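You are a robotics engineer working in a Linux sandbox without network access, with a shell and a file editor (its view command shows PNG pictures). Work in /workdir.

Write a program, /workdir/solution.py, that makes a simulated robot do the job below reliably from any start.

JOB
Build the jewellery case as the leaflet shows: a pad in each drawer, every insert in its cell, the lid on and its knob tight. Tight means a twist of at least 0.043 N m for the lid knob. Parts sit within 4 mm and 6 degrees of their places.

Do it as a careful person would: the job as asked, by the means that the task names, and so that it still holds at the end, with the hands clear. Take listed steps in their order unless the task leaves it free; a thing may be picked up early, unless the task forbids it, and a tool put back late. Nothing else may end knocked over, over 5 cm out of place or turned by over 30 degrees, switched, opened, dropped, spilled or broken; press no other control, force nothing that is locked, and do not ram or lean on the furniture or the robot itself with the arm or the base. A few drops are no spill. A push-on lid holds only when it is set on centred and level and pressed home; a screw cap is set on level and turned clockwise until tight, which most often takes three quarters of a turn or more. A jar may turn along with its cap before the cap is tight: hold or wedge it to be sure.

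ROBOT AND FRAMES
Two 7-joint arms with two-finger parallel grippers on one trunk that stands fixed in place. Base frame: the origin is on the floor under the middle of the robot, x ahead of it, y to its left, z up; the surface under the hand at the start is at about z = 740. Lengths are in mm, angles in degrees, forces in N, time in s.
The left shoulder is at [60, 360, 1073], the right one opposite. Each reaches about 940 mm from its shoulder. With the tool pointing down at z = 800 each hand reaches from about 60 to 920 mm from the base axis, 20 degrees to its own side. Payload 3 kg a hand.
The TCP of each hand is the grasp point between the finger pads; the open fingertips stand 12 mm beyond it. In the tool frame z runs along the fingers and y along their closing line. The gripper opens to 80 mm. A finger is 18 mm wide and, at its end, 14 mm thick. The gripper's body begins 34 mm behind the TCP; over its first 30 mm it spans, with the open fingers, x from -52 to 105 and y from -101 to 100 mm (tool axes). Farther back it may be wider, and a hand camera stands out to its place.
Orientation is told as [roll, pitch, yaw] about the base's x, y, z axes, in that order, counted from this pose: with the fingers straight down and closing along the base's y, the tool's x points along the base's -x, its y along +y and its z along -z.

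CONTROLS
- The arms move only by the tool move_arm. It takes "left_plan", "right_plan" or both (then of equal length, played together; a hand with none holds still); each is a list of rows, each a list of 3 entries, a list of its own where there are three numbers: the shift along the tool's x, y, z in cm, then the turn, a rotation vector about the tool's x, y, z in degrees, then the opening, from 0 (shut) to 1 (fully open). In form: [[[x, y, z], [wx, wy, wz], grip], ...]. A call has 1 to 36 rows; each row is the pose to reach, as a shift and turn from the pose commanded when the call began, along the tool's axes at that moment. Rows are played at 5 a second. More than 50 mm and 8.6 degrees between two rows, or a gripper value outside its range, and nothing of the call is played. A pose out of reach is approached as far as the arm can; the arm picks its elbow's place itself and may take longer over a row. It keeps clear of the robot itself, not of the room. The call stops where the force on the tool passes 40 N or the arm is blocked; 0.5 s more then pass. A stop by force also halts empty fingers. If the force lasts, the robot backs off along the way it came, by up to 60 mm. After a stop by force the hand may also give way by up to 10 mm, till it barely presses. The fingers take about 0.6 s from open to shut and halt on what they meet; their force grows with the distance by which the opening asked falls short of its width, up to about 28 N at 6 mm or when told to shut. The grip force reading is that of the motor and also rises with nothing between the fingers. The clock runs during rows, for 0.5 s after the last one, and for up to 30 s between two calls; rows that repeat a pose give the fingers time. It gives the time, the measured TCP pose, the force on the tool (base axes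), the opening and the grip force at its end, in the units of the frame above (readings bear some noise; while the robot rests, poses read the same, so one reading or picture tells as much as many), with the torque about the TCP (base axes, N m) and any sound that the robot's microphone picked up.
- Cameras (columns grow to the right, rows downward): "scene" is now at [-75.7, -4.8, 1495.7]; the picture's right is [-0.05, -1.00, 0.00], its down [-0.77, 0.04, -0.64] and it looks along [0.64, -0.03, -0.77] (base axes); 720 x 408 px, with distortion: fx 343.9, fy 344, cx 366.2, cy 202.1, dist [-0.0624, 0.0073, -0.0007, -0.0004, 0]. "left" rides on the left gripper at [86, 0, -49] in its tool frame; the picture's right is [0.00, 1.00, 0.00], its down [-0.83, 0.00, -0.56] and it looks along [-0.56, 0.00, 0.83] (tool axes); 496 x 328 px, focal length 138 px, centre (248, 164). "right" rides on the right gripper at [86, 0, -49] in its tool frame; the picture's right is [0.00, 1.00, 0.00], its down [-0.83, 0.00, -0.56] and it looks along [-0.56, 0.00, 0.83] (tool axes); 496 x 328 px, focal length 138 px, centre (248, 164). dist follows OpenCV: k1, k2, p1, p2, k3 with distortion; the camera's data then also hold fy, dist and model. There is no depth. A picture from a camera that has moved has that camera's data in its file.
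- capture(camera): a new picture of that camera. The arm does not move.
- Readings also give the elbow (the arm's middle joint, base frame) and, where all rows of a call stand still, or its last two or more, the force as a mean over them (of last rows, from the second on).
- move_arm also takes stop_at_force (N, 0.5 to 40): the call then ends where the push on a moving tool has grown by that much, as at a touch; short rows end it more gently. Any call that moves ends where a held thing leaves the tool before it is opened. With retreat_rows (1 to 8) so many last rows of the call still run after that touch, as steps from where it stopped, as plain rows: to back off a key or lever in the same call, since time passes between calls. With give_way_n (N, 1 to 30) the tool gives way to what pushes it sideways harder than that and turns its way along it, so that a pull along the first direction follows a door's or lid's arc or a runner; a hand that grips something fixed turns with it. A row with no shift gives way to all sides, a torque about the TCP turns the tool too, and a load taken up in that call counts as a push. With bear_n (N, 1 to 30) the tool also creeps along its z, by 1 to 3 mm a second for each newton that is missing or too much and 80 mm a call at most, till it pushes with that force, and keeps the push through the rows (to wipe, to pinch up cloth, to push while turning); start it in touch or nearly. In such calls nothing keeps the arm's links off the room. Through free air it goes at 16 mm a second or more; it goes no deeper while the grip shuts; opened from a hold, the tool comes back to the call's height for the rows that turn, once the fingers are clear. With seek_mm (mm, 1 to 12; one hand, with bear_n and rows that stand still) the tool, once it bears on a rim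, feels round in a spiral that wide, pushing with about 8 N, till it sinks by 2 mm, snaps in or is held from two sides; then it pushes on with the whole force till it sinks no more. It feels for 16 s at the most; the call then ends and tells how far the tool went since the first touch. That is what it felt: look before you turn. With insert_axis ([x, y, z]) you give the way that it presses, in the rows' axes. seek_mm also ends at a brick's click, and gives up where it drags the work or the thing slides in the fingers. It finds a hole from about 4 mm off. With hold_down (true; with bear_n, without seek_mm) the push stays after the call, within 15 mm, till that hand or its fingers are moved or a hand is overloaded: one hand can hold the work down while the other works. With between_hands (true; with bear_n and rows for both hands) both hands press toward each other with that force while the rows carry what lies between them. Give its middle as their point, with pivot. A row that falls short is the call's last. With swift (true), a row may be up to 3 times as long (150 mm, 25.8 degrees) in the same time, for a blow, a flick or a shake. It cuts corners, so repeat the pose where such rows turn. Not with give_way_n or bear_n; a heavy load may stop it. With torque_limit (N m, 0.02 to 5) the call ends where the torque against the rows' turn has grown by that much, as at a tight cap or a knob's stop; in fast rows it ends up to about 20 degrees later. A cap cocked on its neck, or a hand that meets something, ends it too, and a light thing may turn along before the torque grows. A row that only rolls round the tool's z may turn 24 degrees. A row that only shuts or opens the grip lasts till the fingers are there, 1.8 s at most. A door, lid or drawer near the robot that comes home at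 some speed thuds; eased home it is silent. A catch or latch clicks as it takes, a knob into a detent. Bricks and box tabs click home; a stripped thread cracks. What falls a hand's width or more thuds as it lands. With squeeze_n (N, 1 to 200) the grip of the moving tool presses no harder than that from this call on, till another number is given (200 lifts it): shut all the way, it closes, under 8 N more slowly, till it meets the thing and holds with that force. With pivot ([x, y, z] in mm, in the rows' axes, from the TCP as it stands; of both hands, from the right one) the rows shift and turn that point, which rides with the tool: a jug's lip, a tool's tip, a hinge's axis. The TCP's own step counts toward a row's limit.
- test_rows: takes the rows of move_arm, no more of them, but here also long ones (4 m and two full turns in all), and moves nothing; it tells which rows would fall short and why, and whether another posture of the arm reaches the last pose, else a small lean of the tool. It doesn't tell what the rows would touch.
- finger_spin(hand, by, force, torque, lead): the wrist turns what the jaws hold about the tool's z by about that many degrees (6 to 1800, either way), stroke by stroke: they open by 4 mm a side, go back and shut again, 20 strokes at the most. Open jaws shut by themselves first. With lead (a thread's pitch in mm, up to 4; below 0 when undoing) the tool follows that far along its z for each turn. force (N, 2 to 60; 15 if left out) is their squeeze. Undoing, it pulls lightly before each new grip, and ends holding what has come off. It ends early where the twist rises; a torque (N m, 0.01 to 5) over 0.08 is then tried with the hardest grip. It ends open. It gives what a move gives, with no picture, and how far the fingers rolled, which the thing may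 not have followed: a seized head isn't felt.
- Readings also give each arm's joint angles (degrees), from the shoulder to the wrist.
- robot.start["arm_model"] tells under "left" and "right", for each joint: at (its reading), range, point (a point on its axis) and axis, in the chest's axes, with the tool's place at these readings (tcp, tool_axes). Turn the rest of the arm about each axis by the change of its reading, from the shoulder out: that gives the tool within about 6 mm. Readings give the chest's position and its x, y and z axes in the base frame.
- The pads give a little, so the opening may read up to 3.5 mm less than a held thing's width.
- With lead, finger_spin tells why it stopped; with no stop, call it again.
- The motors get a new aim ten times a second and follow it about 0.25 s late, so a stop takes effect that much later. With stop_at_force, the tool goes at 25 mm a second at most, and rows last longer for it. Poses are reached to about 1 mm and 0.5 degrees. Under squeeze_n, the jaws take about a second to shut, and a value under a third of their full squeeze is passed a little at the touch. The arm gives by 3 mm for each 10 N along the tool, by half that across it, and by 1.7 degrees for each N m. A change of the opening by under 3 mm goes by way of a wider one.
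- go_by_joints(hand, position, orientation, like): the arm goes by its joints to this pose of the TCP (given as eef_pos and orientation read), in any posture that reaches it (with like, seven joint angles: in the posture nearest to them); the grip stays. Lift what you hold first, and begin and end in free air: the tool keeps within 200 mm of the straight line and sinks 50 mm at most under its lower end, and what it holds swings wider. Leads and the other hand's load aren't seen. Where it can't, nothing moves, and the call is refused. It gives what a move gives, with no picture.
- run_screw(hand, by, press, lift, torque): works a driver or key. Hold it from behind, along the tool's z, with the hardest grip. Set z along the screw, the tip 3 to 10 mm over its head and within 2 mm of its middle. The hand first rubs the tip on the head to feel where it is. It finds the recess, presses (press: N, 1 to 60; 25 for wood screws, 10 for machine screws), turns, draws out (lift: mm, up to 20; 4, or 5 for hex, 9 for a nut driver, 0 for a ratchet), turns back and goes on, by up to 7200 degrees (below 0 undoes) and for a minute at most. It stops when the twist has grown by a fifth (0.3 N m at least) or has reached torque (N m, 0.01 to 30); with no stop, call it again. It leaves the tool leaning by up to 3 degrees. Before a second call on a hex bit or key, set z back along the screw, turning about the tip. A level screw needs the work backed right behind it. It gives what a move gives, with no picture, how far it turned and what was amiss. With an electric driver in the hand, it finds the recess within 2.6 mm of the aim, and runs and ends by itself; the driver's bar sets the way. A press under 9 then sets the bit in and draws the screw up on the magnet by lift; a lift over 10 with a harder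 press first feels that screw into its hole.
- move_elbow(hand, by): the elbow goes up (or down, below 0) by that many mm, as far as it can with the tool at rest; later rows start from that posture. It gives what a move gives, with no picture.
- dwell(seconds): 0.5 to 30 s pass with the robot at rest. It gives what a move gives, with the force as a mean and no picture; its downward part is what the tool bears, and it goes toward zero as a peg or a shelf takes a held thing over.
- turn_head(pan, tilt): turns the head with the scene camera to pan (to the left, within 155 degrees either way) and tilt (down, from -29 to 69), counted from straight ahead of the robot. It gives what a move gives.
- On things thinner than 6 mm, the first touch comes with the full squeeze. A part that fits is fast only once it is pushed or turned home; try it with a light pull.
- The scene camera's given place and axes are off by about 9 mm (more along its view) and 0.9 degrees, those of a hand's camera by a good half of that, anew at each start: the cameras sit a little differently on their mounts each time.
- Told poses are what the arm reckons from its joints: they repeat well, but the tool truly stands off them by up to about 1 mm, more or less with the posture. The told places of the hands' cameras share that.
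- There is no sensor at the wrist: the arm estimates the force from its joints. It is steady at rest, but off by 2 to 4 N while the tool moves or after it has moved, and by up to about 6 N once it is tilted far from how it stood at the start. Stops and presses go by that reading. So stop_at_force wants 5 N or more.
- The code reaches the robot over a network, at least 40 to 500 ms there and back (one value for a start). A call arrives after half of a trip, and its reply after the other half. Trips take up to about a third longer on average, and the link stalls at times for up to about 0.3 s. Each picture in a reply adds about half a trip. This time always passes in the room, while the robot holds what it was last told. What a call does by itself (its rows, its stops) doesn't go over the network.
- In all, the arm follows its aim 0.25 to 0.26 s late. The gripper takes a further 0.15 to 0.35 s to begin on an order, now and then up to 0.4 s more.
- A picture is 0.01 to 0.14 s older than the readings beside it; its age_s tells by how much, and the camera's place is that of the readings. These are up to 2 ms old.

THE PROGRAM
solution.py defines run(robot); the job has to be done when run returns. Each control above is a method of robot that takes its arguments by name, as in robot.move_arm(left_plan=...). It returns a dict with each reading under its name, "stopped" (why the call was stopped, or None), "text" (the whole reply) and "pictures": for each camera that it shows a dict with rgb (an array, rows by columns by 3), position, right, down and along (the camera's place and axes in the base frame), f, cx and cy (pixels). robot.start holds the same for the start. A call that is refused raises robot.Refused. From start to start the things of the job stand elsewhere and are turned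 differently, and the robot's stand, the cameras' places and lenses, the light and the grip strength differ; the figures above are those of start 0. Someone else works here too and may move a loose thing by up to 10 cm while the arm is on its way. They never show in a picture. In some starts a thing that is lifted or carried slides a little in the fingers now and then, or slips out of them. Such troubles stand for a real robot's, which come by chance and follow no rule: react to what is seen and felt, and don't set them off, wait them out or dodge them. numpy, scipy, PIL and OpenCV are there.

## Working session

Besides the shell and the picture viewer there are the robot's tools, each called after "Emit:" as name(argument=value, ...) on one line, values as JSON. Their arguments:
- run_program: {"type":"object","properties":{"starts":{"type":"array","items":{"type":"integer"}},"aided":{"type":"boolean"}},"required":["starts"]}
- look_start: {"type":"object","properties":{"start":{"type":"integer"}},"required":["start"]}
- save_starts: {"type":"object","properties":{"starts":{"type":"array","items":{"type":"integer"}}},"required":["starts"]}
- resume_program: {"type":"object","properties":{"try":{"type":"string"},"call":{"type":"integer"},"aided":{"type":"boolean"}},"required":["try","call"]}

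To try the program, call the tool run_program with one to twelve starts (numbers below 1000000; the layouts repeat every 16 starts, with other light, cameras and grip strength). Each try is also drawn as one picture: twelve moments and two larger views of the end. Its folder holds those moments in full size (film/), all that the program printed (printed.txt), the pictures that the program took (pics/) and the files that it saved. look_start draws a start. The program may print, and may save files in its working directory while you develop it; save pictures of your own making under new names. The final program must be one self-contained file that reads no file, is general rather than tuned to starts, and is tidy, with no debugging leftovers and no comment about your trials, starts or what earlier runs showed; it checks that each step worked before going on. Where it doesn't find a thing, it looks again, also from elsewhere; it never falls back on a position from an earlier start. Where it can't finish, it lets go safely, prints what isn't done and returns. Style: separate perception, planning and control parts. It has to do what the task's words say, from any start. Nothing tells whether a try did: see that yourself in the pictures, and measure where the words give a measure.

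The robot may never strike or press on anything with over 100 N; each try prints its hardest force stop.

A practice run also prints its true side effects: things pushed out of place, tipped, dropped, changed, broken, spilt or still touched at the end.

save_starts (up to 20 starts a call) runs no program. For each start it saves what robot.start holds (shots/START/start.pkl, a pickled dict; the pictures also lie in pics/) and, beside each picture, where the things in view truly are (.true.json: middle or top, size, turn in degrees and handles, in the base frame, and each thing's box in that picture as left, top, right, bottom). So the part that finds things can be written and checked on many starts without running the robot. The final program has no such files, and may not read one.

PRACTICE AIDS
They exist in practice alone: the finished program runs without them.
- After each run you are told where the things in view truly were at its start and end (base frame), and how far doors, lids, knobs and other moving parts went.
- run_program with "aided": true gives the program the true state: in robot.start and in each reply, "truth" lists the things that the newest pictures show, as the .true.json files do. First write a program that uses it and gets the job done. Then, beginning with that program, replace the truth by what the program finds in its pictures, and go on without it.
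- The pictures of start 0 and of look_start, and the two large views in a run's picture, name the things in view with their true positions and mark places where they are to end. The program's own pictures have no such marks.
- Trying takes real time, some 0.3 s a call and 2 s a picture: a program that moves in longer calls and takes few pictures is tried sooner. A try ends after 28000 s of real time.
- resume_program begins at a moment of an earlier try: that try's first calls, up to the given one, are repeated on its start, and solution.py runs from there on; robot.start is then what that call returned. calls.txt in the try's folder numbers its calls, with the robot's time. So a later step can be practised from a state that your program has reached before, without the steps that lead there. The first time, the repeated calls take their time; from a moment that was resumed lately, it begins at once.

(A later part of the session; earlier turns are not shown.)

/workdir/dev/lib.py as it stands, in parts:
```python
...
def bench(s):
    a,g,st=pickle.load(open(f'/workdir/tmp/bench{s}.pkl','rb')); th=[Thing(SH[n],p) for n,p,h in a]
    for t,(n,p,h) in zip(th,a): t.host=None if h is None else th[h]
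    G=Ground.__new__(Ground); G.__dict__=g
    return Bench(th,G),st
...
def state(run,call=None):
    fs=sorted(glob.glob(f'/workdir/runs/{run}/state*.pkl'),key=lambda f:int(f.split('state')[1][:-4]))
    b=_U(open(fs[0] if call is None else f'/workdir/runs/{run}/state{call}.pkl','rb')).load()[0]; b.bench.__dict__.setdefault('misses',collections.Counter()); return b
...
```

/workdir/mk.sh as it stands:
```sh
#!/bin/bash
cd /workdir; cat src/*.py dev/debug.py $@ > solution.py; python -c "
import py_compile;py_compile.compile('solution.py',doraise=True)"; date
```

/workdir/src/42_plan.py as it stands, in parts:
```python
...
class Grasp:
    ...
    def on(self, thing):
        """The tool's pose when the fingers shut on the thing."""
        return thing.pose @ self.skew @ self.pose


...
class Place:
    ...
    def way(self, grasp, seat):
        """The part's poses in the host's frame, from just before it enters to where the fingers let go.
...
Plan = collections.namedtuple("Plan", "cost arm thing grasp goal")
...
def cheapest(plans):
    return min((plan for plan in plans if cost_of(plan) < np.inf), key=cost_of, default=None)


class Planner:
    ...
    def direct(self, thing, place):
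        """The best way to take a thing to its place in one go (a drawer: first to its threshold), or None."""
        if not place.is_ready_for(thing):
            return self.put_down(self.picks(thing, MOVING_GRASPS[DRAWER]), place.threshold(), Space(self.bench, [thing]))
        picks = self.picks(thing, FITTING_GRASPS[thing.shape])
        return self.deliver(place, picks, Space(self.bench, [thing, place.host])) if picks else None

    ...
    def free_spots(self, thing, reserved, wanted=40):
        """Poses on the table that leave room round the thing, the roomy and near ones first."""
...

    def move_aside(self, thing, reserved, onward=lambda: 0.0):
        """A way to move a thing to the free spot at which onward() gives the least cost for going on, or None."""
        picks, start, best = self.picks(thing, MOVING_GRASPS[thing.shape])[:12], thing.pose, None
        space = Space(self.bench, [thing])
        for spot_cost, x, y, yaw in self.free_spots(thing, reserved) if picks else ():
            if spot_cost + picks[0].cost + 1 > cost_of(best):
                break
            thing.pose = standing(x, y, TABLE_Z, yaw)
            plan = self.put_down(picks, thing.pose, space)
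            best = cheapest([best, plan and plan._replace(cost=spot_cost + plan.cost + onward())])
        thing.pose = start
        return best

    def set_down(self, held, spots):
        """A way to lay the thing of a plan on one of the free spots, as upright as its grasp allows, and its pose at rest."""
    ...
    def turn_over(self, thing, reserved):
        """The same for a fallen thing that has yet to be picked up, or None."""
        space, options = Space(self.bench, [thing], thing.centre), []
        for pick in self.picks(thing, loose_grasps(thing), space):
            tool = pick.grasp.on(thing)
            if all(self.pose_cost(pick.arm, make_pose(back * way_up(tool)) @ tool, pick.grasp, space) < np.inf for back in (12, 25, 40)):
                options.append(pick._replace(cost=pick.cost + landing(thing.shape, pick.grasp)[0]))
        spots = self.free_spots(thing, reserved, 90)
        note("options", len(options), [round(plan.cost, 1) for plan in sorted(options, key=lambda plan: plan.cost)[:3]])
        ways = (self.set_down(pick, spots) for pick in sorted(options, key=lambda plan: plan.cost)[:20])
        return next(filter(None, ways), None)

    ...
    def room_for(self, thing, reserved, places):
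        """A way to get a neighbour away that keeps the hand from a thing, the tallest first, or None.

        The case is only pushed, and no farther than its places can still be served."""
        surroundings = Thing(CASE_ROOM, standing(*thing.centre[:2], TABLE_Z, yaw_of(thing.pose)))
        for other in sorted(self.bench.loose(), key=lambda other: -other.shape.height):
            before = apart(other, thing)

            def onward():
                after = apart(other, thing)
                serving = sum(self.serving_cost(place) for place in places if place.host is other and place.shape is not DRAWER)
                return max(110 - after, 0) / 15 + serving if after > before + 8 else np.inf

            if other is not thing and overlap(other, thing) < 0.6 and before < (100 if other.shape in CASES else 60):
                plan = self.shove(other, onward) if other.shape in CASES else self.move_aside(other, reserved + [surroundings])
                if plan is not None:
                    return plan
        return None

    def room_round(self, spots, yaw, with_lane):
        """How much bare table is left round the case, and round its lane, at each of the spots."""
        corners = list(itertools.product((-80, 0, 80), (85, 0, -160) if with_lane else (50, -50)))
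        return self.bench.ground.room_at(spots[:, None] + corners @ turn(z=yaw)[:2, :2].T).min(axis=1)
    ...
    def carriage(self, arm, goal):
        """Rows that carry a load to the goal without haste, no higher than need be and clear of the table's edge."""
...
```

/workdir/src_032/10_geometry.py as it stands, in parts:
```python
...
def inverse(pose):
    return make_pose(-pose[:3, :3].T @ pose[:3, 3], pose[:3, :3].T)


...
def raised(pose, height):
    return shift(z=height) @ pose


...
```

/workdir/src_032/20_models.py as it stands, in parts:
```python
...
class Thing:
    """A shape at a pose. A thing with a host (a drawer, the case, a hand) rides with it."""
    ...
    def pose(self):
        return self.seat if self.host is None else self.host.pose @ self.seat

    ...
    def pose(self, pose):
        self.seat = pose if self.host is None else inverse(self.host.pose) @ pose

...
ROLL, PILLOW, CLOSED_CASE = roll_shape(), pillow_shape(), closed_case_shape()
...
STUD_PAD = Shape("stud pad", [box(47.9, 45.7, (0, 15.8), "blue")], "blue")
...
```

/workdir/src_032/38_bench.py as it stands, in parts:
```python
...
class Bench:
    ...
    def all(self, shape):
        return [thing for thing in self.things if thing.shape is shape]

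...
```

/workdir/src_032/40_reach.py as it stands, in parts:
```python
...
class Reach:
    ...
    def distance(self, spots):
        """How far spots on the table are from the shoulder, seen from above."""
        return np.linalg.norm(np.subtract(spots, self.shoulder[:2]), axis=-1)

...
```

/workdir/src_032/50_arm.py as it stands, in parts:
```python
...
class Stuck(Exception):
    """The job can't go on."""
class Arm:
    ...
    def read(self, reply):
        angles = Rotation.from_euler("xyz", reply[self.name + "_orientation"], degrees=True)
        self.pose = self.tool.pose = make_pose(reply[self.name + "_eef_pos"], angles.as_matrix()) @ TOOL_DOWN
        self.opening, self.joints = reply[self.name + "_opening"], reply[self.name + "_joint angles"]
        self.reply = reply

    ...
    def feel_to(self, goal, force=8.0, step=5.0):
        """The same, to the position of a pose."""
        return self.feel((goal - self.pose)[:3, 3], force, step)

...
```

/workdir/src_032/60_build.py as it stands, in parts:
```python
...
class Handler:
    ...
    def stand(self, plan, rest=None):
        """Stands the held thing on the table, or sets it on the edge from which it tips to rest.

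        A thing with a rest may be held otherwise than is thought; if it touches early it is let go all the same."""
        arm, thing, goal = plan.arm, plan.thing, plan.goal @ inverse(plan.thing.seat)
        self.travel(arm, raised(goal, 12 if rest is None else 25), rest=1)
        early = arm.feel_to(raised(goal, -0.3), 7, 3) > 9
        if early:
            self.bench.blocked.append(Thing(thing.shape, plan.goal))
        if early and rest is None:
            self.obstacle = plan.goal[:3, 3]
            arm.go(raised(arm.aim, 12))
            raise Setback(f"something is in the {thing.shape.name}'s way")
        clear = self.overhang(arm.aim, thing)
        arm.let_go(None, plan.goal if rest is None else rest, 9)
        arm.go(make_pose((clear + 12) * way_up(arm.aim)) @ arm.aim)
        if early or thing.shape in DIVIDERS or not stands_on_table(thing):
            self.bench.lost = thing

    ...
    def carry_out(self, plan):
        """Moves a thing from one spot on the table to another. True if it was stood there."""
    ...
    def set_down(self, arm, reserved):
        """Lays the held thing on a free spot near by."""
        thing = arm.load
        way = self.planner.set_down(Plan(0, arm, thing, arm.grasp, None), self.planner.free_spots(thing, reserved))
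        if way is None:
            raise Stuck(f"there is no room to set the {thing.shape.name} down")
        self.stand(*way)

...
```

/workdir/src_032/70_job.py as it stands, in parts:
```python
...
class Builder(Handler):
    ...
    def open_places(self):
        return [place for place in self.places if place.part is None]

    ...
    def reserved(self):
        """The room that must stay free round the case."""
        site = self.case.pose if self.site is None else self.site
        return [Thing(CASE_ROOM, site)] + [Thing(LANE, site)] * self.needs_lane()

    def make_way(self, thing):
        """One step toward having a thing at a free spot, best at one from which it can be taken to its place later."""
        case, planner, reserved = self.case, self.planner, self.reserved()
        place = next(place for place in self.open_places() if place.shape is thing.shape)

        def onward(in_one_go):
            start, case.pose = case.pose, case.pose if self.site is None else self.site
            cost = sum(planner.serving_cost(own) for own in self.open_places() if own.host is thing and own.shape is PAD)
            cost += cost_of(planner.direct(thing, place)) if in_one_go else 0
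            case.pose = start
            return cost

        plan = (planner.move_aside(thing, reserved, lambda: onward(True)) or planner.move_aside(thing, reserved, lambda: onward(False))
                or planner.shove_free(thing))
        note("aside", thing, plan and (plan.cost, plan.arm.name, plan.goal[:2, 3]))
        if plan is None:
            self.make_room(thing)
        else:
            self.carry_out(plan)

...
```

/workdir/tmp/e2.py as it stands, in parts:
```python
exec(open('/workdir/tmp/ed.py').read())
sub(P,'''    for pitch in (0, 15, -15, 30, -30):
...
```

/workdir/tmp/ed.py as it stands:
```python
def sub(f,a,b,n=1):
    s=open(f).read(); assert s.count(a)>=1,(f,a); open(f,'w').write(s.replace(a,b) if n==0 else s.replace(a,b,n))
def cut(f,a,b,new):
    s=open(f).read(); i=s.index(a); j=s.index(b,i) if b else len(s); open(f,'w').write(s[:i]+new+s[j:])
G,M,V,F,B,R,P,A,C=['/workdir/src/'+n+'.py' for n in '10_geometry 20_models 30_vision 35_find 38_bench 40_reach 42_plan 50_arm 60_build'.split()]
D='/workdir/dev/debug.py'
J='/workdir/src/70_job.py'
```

```bash
cd /workdir; ./sm.sh 036; grep -v "JOINTS\|arrive" runs/036_start124/log.txt | cut -c1-200; python tmp/sheet.py 036
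```

```text
== 036_start115 32 grips
 <433 STOPPED stopped in row 29 (right hand): >
 434 REAL watch pillow:
== 036_start116 32 grips
 <485 STOPPED stopped in row 13 (right hand): >
 486 REAL lid:
== 036_start117 31 grips
 <323 pick failed>
== 036_start119 34 grips
 <179 SETBACK something is in the drawer's way> <220 travel failed (6.25,0.55) (23.20,24.00,2> <256 STOPPED stopped in row 17 (left hand): t>
 257 REAL drawer: <381 pick failed>
== 036_start121 31 grips
 <183 SETBACK the case has moved> <212 travel failed (113.40,21.81) (20.80,28.2> <405 STOPPED stopped in row 16 (right hand): >
 406 REAL stud pad:
== 036_start122 27 grips

== 036_start123 28 grips

== 036_start124 1 grips
 <32 SETBACK something is in the drawer's way> <32 EXC Traceback (most recent call last):>
== 036_start125 29 grips

== 036_start126 31 grips

== 036_start127 30 grips
 <92 pick failed> <321 travel failed (6.59,0.66) (-17.50,30.10,>
== 036_start128 29 grips

[23 51] CHECKPOINT
[23 51] site 14 12.52 ([540. -40.],180.00)
[23 51] aside drawer (1.81,left,[625. 305.])
[26 89] standing drawer 0.96 [-0.34 -0.21 -0.    0.   -0.    0.24] v10
[28 93] feel [  0.61  -0.14 -27.8 ] [  1.   0. -28.] [-0.1 -1.7  1.1] False
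[29 95] grip drawer 49.40 50.40 7.10
[31 103] feel [ -0.64   0.5  -12.8 ] [-0.3  0.  -0.5] [-0.1 -1.1  0.9] True
[32 104] SETBACK something is in the drawer's way
[32 104] CHECKPOINT
[32 104] EXC Traceback (most recent call last):
  File "solution.py", line 2864, in run
    globals().get("experiment", Builder.build)(builder)
    ~~~~~~~~~~~~~~~~~~~~~~~~~~~~~~~~~~~~~~~~~~^^^^^^^^^
  File "solution.py", line 2741, in build
    self.step(place)
    ~~~~~~~~~^^^^^^^
  File "solution.py", line 2722, in step
    return self.set_down(arm, self.reserved())
           ~~~~~~~~~~~~~^^^^^^^^^^^^^^^^^^^^^^
  File "solution.py", line 2335, in set_down
    raise Stuck(f"there is no room to set the {thing.shape.name} down")
<run_path>.Stuck: there is no room to set the drawer down

[35 114] feel [ -0.16  -0.9  -25.4 ] [  0.5  -1.3 -13.8] [-0.6  0.   1.1] True
[38 120] cpu 45.42
036_start115 ['75.50', '29.50', '-1.00', '76.50', '29.00', '-1.00', '76.00', '30.50', '-1.00'] ['ose to the torque asked for)', 'ose to the torque asked for)']
036_start116 ['77.00', '29.00', '-0.50', '76.50', '30.00', '-0.50', '76.50', '46.50', '30.50', '-0.50'] ['ose to the torque asked for)', 'ose to the torque asked for)']
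036_start117 ['76.50', '29.50', '-0.50', '76.50', '29.00', '-1.00', '76.50', '30.00', '-1.00'] ['ose to the torque asked for)', 'ose to the torque asked for)']
036_start119 ['76.00', '28.50', '-0.50', '75.50', '29.50', '-1.00', '75.50', '28.50', '-1.50'] ['ose to the torque asked for)', 'ose to the torque asked for)']
036_start121 ['78.00', '29.00', '-0.50', '76.00', '58.50', '30.00', '-1.00', '75.50', '29.00', '-1.00'] ['ose to the torque asked for)', 'ose to the torque asked for)']
036_start122 ['77.00', '29.00', '-1.00', '77.00', '28.50', '0.00', '75.50', '29.00', '-0.50'] ['ose to the torque asked for)', 'ose to the torque asked for)']
036_start123 ['77.00', '29.00', '-0.50', '76.50', '29.00', '-1.00', '75.50', '29.00', '-1.00'] ['ose to the torque asked for)', 'ose to the torque asked for)']Traceback (most recent call last):
  File "/workdir/tmp/sheet.py", line 7, in <module>
    n=int(re.search(r'standing case .* v(\d+)',part).group(1))
          ^^^^^^^^^^^^^^^^^^^^^^^^^^^^^^^^^^^^^^^^^^^^^^^^
AttributeError: 'NoneType' object has no attribute 'group'
```

View /workdir/tmp/o.png

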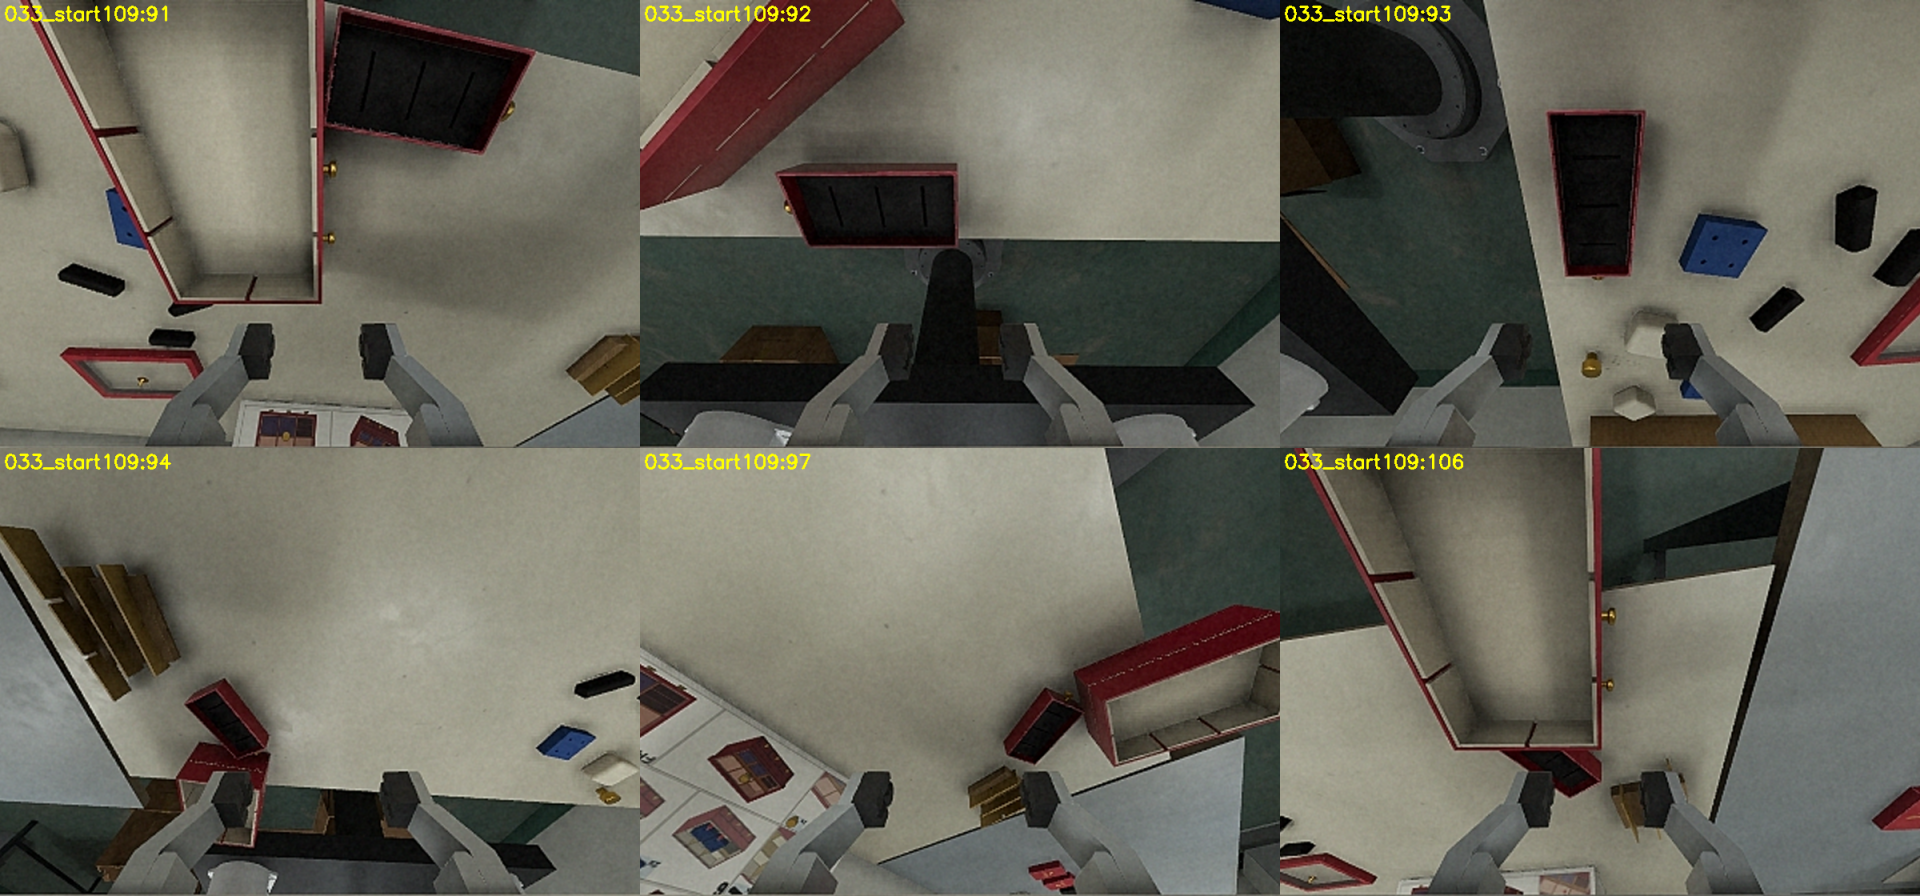

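```bash
cd /workdir && cat > tmp/t124.py <<'EOF'
exec(open('/workdir/dev/lib.py').read())
b=state('036_start124',32); arm=b.arms[0]; t=arm.load; pl=b.planner
sp=pl.free_spots(t,b.reserved()); print(len(sp), len([s for s in sp if 280<arm.reach.distance(s[1:3])<660]), sorted({(int(s[1])//30*30,int(s[2])//30*30) for s in sp}))
t0=time.time(); print(pl.set_down(Plan(0,arm,t,arm.grasp,None),sp),time.time()-t0)
w=pl.set_down(Plan(0,arm,t,arm.grasp,None),pl.free_spots(t,[])); print(w[1][:3,3])
arm.load=None; t.host=None; t.pose=w[1]
p=pl.move_aside(t,b.reserved()); print(p and (p.cost,p.arm.name,p.goal[:3,3]))
EOF
python tmp/t124.py; sed -i 's/^    n=int(re.search(r.standing case .\* v(\\d+).,part).group(1))/    m=re.search(r"standing case .* v(\\d+)",part)\n    if not m: continue\n    n=int(m.group(1))/' tmp/sheet.py; cat tmp/sheet.py; python tmp/sheet.py 036 | tail -4; for s in 119 121 127; do grep -v "arrive\|CHECKPOINT" runs/036_start$s/log.txt | grep -B3 -A3 "travel failed" | cut -c1-330; echo; done
```

```text
2910 2 [(480, -450), (480, -420), (480, -270), (480, -240), (480, -210), (510, -480), (510, -450), (510, -420), (510, -270), (510, -240), (510, -210), (540, -480), (540, -450), (540, -420), (570, -480), (570, -450), (570, -420), (570, -390), (600, -480), (600, -450), (600, -420), (600, -390), (630, -480), (630, -450), (630, -420), (630, -390), (630, -360), (660, -480), (660, -450), (660, -420), (660, -390), (660, -180), (660, -150), (690, -480), (690, -450), (690, -420), (690, 420), (690, 450), (720, -420), (720, 270), (720, 390), (720, 420), (720, 450), (720, 480), (750, 270), (750, 420), (750, 450), (750, 480), (780, 270), (780, 420), (780, 450), (780, 480), (810, -60), (810, 240), (810, 270), (810, 300), (810, 390), (810, 420), (810, 450), (810, 480), (840, -450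), (840, -420), (840, -390), (840, -360), (840, -330), (840, -300), (840, -270), (840, -240), (840, -90), (840, -60), (840, 240), (840, 270), (840, 300), (840, 330), (840, 360), (840, 390), (840, 420), (840, 450), (840, 480), (870, -480), (870, -450), (870, -420), (870, -390), (870, -360), (870, -330), (870, -300), (870, -270), (870, -240), (870, -210), (870, 240), (870, 270), (870, 300), (870, 330), (870, 360), (870, 390), (870, 420), (870, 450), (870, 480), (900, -480), (900, -450), (900, -420), (900, -390), (900, -360), (900, -330), (900, -300), (900, -270), (900, -240), (900, 240), (900, 270), (900, 300), (900, 330), (900, 360), (900, 390), (900, 420), (900, 450), (900, 480), (930, -480), (930, -450), (930, -420), (930, -390), (930, -360), (930, -330), (930, -300), (930, -270), (930, 240), (930, 270), (930, 300), (930, 330), (930, 360), (930, 390), (930, 420), (930, 450), (930, 480), (960, -480), (960, -450), (960, -420), (960, -390), (960, -360), (960, -330), (960, -300), (960, 240), (960, 270), (960, 300), (960, 330), (960, 360), (960, 390), (960, 420), (960, 450), (960, 480), (990, -450), (990, -420), (990, -390), (990, -360), (990, -330), (990, 270), (990, 300), (990, 330), (990, 360), (990, 390), (990, 420), (990, 450)]
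None 0.020328760147094727
[580.  95. 740.]
(np.float64(2.4112350527522888), 'left', array([775., 455., 740.]))
# sheet.py BATCH : the view from above before the lid goes on, and the last view, of each run
import sys,glob,re,cv2,numpy as np,pickle
tiles=[]
for r in sorted(glob.glob(f'/workdir/runs/{sys.argv[1]}_start*'),key=lambda s:int(s.split('start')[1])):
    log=open(r+'/log.txt').read(); outs=re.findall(r'\] out (\S+)',log)
    part=log[log.index('fill the lid'):] if 'fill the lid' in log else log
    m=re.search(r"standing case .* v(\d+)",part)
    if not m: continue
    n=int(m.group(1))
    d=pickle.load(open(f'{r}/look{n:03d}.pkl','rb')); im=np.asarray(d['pic']['rgb'])[:,:,2::-1].copy()
    p=[p for s,p in d['things'] if s=='case'][0]; pic=d['pic']
    pts=np.array([(p@[x,y,62,1])[:3] for x,y in((-95,70),(95,70),(95,-70),(-95,-70))])-pic['position']
    px=np.c_[pts@pic['right'],pts@pic['down']]/(pts@pic['along'])[:,None]*pic['f']+(pic['cx'],pic['cy'])
    t=cv2.warpPerspective(im,cv2.getPerspectiveTransform(np.float32(px),np.float32([(0,0),(320,0),(320,236),(0,236)])),(320,236),flags=cv2.INTER_CUBIC)
    cv2.putText(t,r.split('_')[-1],(2,14),0,0.5,(0,255,255),1); tiles.append(t); print(r.split('/')[-1],outs,[l[-28:] for l in re.findall(r'spin .*',log)][-2:])
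tiles+=[np.zeros_like(tiles[0])]*(-len(tiles)%4)
cv2.imwrite('/workdir/tmp/o.png',np.vstack([np.hstack(tiles[i:i+4]) for i in range(0,len(tiles),4)]))
036_start125 ['76.50', '29.00', '-1.00', '76.00', '29.00', '-1.00', '75.50', '29.50', '-1.00'] ['ose to the torque asked for)', 'ose to the torque asked for)']
036_start126 ['75.50', '29.00', '-0.50', '76.50', '29.00', '-0.50', '76.50', '29.00', '-0.50'] ['ose to the torque asked for)', 'ose to the torque asked for)']
036_start127 ['76.00', '29.50', '-0.50', '75.00', '29.50', '-0.50', '76.50', '29.00', '-0.50'] ['ose to the torque asked for)', 'ose to the torque asked for)']
036_start128 ['76.50', '28.50', '-0.50', '75.50', '28.00', '-0.50', '77.00', '28.00', '-1.00'] ['ose to the torque asked for)', 'ose to the torque asked for)']
[214 485] grip drawer 49.30 50.40 9.60
[216 494] feel [ -0.06   0.07 -13.1 ] [ -0.4   0.  -12.8] [-2.5  0.4  1.1] False
[218 496] fill a drawer in its bay (0.40,right,[539.43 -72.75 740.  ])
[220 505] travel failed (6.25,0.55) (23.20,24.00,20.10,118.80,-12.40,39.40,-63.40) (right joints allow a turn about the tool's z of: [230.0, -170.0])
[222 506] JOINTS right (23,24,19,118,-13,38,-62)
[222 506] standing case 0.93 [-0.11  0.21 -0.    0.   -0.    0.18] v44
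[224 509] JOINTS right (17,23,16,123,-11,33,-63)

[205 481] grip drawer 49.50 50.40 6.80
[208 491] feel [ -0.3   0.3 -11.5] [ -0.5   0.2 -11.4] [-0.9  2.6  0.3] False
[210 494] fill a drawer in its bay (0.02,right,[535. 155. 740.])
[212 502] travel failed (113.40,21.81) (20.80,28.20,21.60,114.00,-15.50,41.20,-106.20) (right joints allow a turn about the tool's z of: [270.0, -130.0])
[214 504] JOINTS right (27,41,24,95,-22,47,-117)
[214 504] standing drawer 0.98 [-0.13 -0.13  0.    0.   -0.    0.21] v37
[216 509] feel [ -0.17  -0.23 -26.9 ] [  0.2  -0.5 -26.7] [-1.1 -0.3  0.5] False

[318 740] feel [  0.     0.   -38.69] [  1.   -0.5 -35. ] [0.5 0.3 2.1] True
[318 740] excess short divider 0.69
[319 742] fill a ring roll (0.00,right,[ 650.9  -410.74  740.  ])
[321 751] travel failed (6.59,0.66) (-17.50,30.10,54.30,126.20,-38.20,41.60,-116.80) (right joints allow a turn about the tool's z of: [260.0, -100.0])
[323 753] JOINTS right (-18,29,55,127,-37,41,-117)
[323 753] standing case 0.89 [ 0.53 -0.04  0.    0.    0.    0.15] v60
[325 757] JOINTS right (-49,29,44,126,-34,37,-135)
```

View /workdir/tmp/o.png

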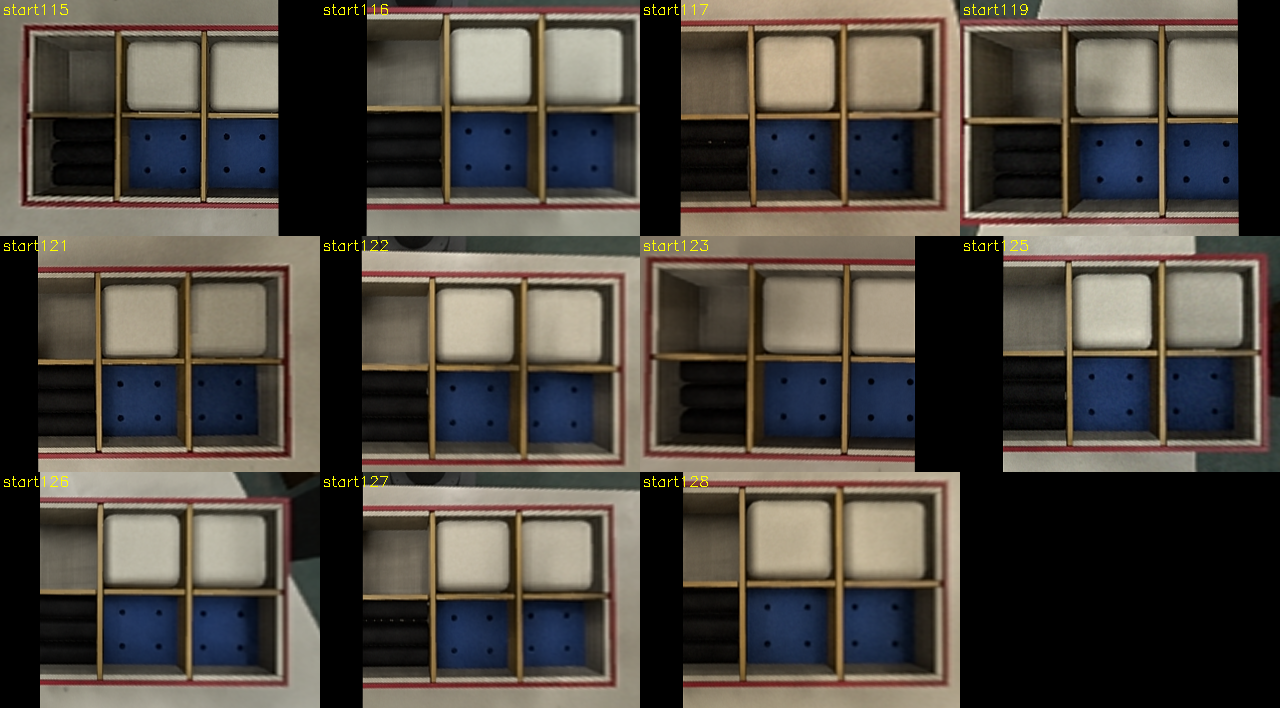

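```bash
cd /workdir && python - <<'EOF'
exec(open('/workdir/tmp/ed.py').read())
sub(P,'''    def move_aside(self, thing, reserved, onward''','''    def resting_spots(self, thing, reserved, wanted=40):
        """The free spots, and after them those that take up the reserved room."""
        return self.free_spots(thing, reserved, wanted) + self.free_spots(thing, [], wanted)

    def move_aside(self, thing, reserved, onward''')
sub(P,'spots = self.free_spots(thing, reserved, 90)','spots = self.resting_spots(thing, reserved, 90)')
sub(C,'self.planner.free_spots(thing, reserved))','self.planner.resting_spots(thing, reserved))')
sub(C,'''        A thing with a rest may be held otherwise than is thought; if it touches early it is let go all the same."""''','''        A thing with a rest may be held otherwise than is thought; if it touches early it is let go all the same.
        One that touches early at two spots running has slid down in the fingers, and nothing is in its way."""''')
sub(C,'''        early = arm.feel_to(raised(goal, -0.3), 7, 3) > 9
        if early:
            self.bench.blocked.append(Thing(thing.shape, plan.goal))
''','''        short = arm.feel_to(raised(goal, -0.3), 7, 3)
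        early = short > 9
        if short > 5 and self.obstacle is not None:
            self.obstacle = None
            self.bench.blocked.pop()
        elif early:
            self.bench.blocked.append(Thing(thing.shape, plan.goal))
''')
sub(J,'''        if plan is None:
            raise Stuck(f"the {thing.shape.name} can't be taken hold of")
        self.carry_out(plan)
''','''        if plan is not None:
            self.carry_out(plan)
        elif self.bench.blocked:
            self.bench.blocked.clear()
        else:
            raise Stuck(f"the {thing.shape.name} can't be taken hold of")
''')
EOF
grep -v "JOINTS\|arrive\|CHECKPOINT" runs/036_start119/log.txt | grep -B3 -A12 "SETBACK something" | cut -c1-150;  grep -v "JOINTS\|arrive\|CHECKPOINT" runs/036_start121/log.txt | grep -B8 -A8 "SETBACK the case has" | cut -c1-150; for s in 117 119 127; do grep -v "JOINTS\|arrive\|CHECKPOINT" runs/036_start$s/log.txt | grep -B5 -A5 "pick failed" | cut -c1-150; echo; done
```

```text
[175 386] feel [ -0.36   0.66 -27.48] [  0.2   0.9 -27.1] [-2.   0.3  0.6] False
[176 389] grip drawer 49.30 50.40 8.40
[178 398] feel [  0.65  -0.46 -13.5 ] [ 0.4 -0.1 -1.6] [-3.1  0.8 -0.8] True
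[179 398] SETBACK something is in the drawer's way
[181 408] feel [  1.06  -0.39 -25.6 ] [  1.2  -0.3 -14.5] [-2.9  1.   0.8] True
[200 442] fallen 148.02 0.94 ([699.08 229.82 754.4 ],0.00)
[208 465] fallen 311.66 0.94 ([699.64 230.46 754.4 ],0.00)
[208 465] fill a drawer in its bay (0.86,left,[699.64 230.46 740.  ])
[211 479] standing drawer 0.97 [-0.02  0.1   0.    0.   -0.    0.04] v43
[213 483] feel [ -0.39  -0.02 -26.98] [ -0.7  -0.2 -26.7] [-3.4  0.5  0.9] False
[214 485] grip drawer 49.30 50.40 9.60
[216 494] feel [ -0.06   0.07 -13.1 ] [ -0.4   0.  -12.8] [-2.5  0.4  1.1] False
[218 496] fill a drawer in its bay (0.40,right,[539.43 -72.75 740.  ])
[220 505] travel failed (6.25,0.55) (23.20,24.00,20.10,118.80,-12.40,39.40,-63.40) (right joints allow a turn about the tool's z of: [230.0, -170.0])
[222 506] standing case 0.93 [-0.11  0.21 -0.    0.   -0.    0.18] v44
[224 509] standing drawer 0.90 [-0.45 -0.41  0.   -0.    0.   -0.05] v45
[171 415] drawer in [-54.24 -76.17   4.89] [-0.4  0.   0.8] None
[175 422] standing case 0.92 [ 1.46 -0.04  0.    0.   -0.    0.67] v31
[175 422] out 76.00
[177 426] feel [ -0.08  -0.28 -18.96] [  0.2  -0.7 -18.8] [-1.9  0.1 -0.1] False
[178 429] grip drawer 49.30 50.40 6.70
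[179 432] drawer in [-55.31 -34.58   3.97] [-0.6 -3.   3. ] None
[183 437] standing case 0.02 [ 0.81  3.44 -0.    0.   -0.   -2.97] v32
[183 437] search case ([503.71 -15.91 740.  ])
[183 437] SETBACK the case has moved
[185 440] standing case 0.92 [-0.13  0.05  0.    0.    0.    0.01] v33
[185 440] out 58.50
[187 444] feel [  0.09   0.76 -18.64] [  0.    0.6 -18.8] [-0.9  1.1  0.2] False
[188 446] grip drawer 49.50 50.40 7.10
[189 450] drawer in [-55.73 -33.46   4.05] [-1.7  1.3 -0.1] None
[193 454] standing case 0.92 [ 0.07 -0.12  0.    0.   -0.   -0.02] v34
[193 454] out 30.00
[195 458] feel [  0.18   0.42 -15.5 ] [  0.    0.2 -15.6] [-1.3 -1.   1.7] False
[315 656] fill a ring roll (0.00,right,[ 580. -160.  740.])
[317 658] standing case 0.97 [ 0.13  0.21 -0.   -0.   -0.    0.04] v52
[319 662] standing ring roll 1.00 [ 0.65  1.53  0.   -0.    0.   -0.6 ] v53
[321 666] feel [  0.28  -0.4  -16.6 ] [  0.4  -0.8 -16.5] [ 0.4 -2.5  1. ] False
[322 667] grip ring roll 0.00 48.10 23.20
[323 669] pick failed
[324 670] fill a ring roll (0.25,right,[ 578.68 -161.    740.  ])
[326 673] standing case 0.95 [-0.21  0.01  0.   -0.   -0.   -0.02] v54
[328 676] standing ring roll 0.00 [0. 0. 0. 0. 0. 0.] v55
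[328 676] search ring roll ([ 648.58 -144.09  740.  ])
[337 695] fallen 56.72 1.00 ([ 648.37 -144.2   748.35],0.00)

[372 822] fill a ring roll (0.00,right,[ 648.17 -146.09  740.  ])
[375 831] standing case 0.98 [ 0.12 -0.47  0.    0.    0.   -0.13] v73
[377 835] standing ring roll 1.00 [-0.23  0.08  0.   -0.   -0.   -0.06] v74
[379 838] feel [ -0.51  -0.63 -16.1 ] [ -0.9  -0.4 -15.5] [ 0.1 -0.4  0.2] False
[380 840] grip ring roll 0.00 48.10 31.60
[381 841] pick failed
[382 842] fill a ring roll (0.00,right,[ 648.09 -146.33  740.  ])
[384 846] standing case 0.98 [-0.11  0.11 -0.    0.   -0.   -0.01] v75
[386 851] standing ring roll 0.00 [0. 0. 0. 0. 0. 0.] v76
[386 851] search ring roll ([ 693.73 -101.15  740.  ])
[395 868] fallen 56.12 1.00 ([ 693.04 -101.55  748.35],0.00)

[86 230] excess drawer pad 0.40
[87 232] fill a pad in a drawer None
[87 232] aside drawer pad (3.40,right,[ 445. -280.])
[90 240] standing drawer pad 1.00 [-0.09 -0.24  0.    0.   -0.    0.03] v19
[92 244] feel [ -0.51   0.44 -18.18] [ 0.1  0.9 -6.5] [0.5 0.8 1.1] True
[92 244] pick failed
[93 244] fill a pad in a drawer None
[93 244] aside drawer pad (3.65,right,[ 445. -280.])
[95 248] standing drawer pad 0.00 [0. 0. 0. 0. 0. 0.] v20
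[95 248] search drawer pad ([ 574.6  -343.07  740.  ])
[104 268] fallen 98.70 1.00 ([ 573.8  -342.77  747.85],0.00)
```

```bash
cd /workdir && cat > tmp/over.py <<'EOF'
exec(open('/workdir/dev/lib.py').read())
tot=collections.Counter(); bad=collections.Counter(); t0=time.time()
for r in sorted(glob.glob('runs/036_start*')):
    seen=set()
    for f in sorted(glob.glob(r+'/state*.pkl'),key=lambda f:int(f.split('state')[1][:-4])):
        b=state(r[5:],int(f.split('state')[1][:-4])); op=b.open_places()
        if not op or op[0].shape not in (ROLL,STUD_PAD,PILLOW) or b.bench.lost or any(a.load for a in b.arms): continue
        place=op[0]
        plan=cheapest(b.planner.direct(t,place) for t in b.bench.all(place.shape) if t.host is None)
        if plan is None or len(op) in seen: continue
        seen.add(len(op)); arm,t,g=plan.arm,plan.thing,plan.grasp
        arm.aim=arm.pose=arm.tool.pose=g.on(t); t.host,t.seat=arm.tool,inverse(g.pose); arm.load=t; arm.opening=g.width
        goal=raised(place.host.pose@place.way(g,plan.goal)[0]@g.pose,5)
        rows=b.planner.carriage(arm,goal)
        loc=np.array([(inverse(b.case.pose)@p@t.seat)[:2,3] for p in rows]); cell=np.sign(place.seat[:2,3].round())*(52.8,25.1)
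        over=(np.abs(loc)<(84,55)).all(axis=1)&~(np.abs(loc-cell)<(27,25.1)).all(axis=1)&~((np.abs(loc[:,1])>50)&(np.abs(loc[:,0]-cell[0])<27)&(loc[:,1]*cell[1]>0))
        tot[t.shape.name]+=len(rows); bad[t.shape.name]+=over.sum(); tot['n']+=1
print(tot,bad,time.time()-t0)
EOF
python tmp/over.py; grep -h "held thing left" runs/0[23]*_start*/log.txt | sed 's/.*row \([0-9]*\).*/\1/' | sort -n | tr '\n' ' '
```

```text
Counter({'ring roll': 972, 'stud pad': 613, 'watch pillow': 569, 'n': 77}) Counter({'watch pillow': np.int64(50), 'stud pad': np.int64(39), 'ring roll': np.int64(22)}) 2.52994441986084
1 1 2 4 8 9 10 10 10 10 11 11 12 12 12 12 12 12 13 14 14 14 14 15 15 16 16 17 17 17 18 18 19 20 20 20 21 21 23 26 27 28 29 30 31 33 
```

```bash
cd /workdir && ./mk.sh && cp -r src src_033
```

```text
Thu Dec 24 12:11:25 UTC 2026
```

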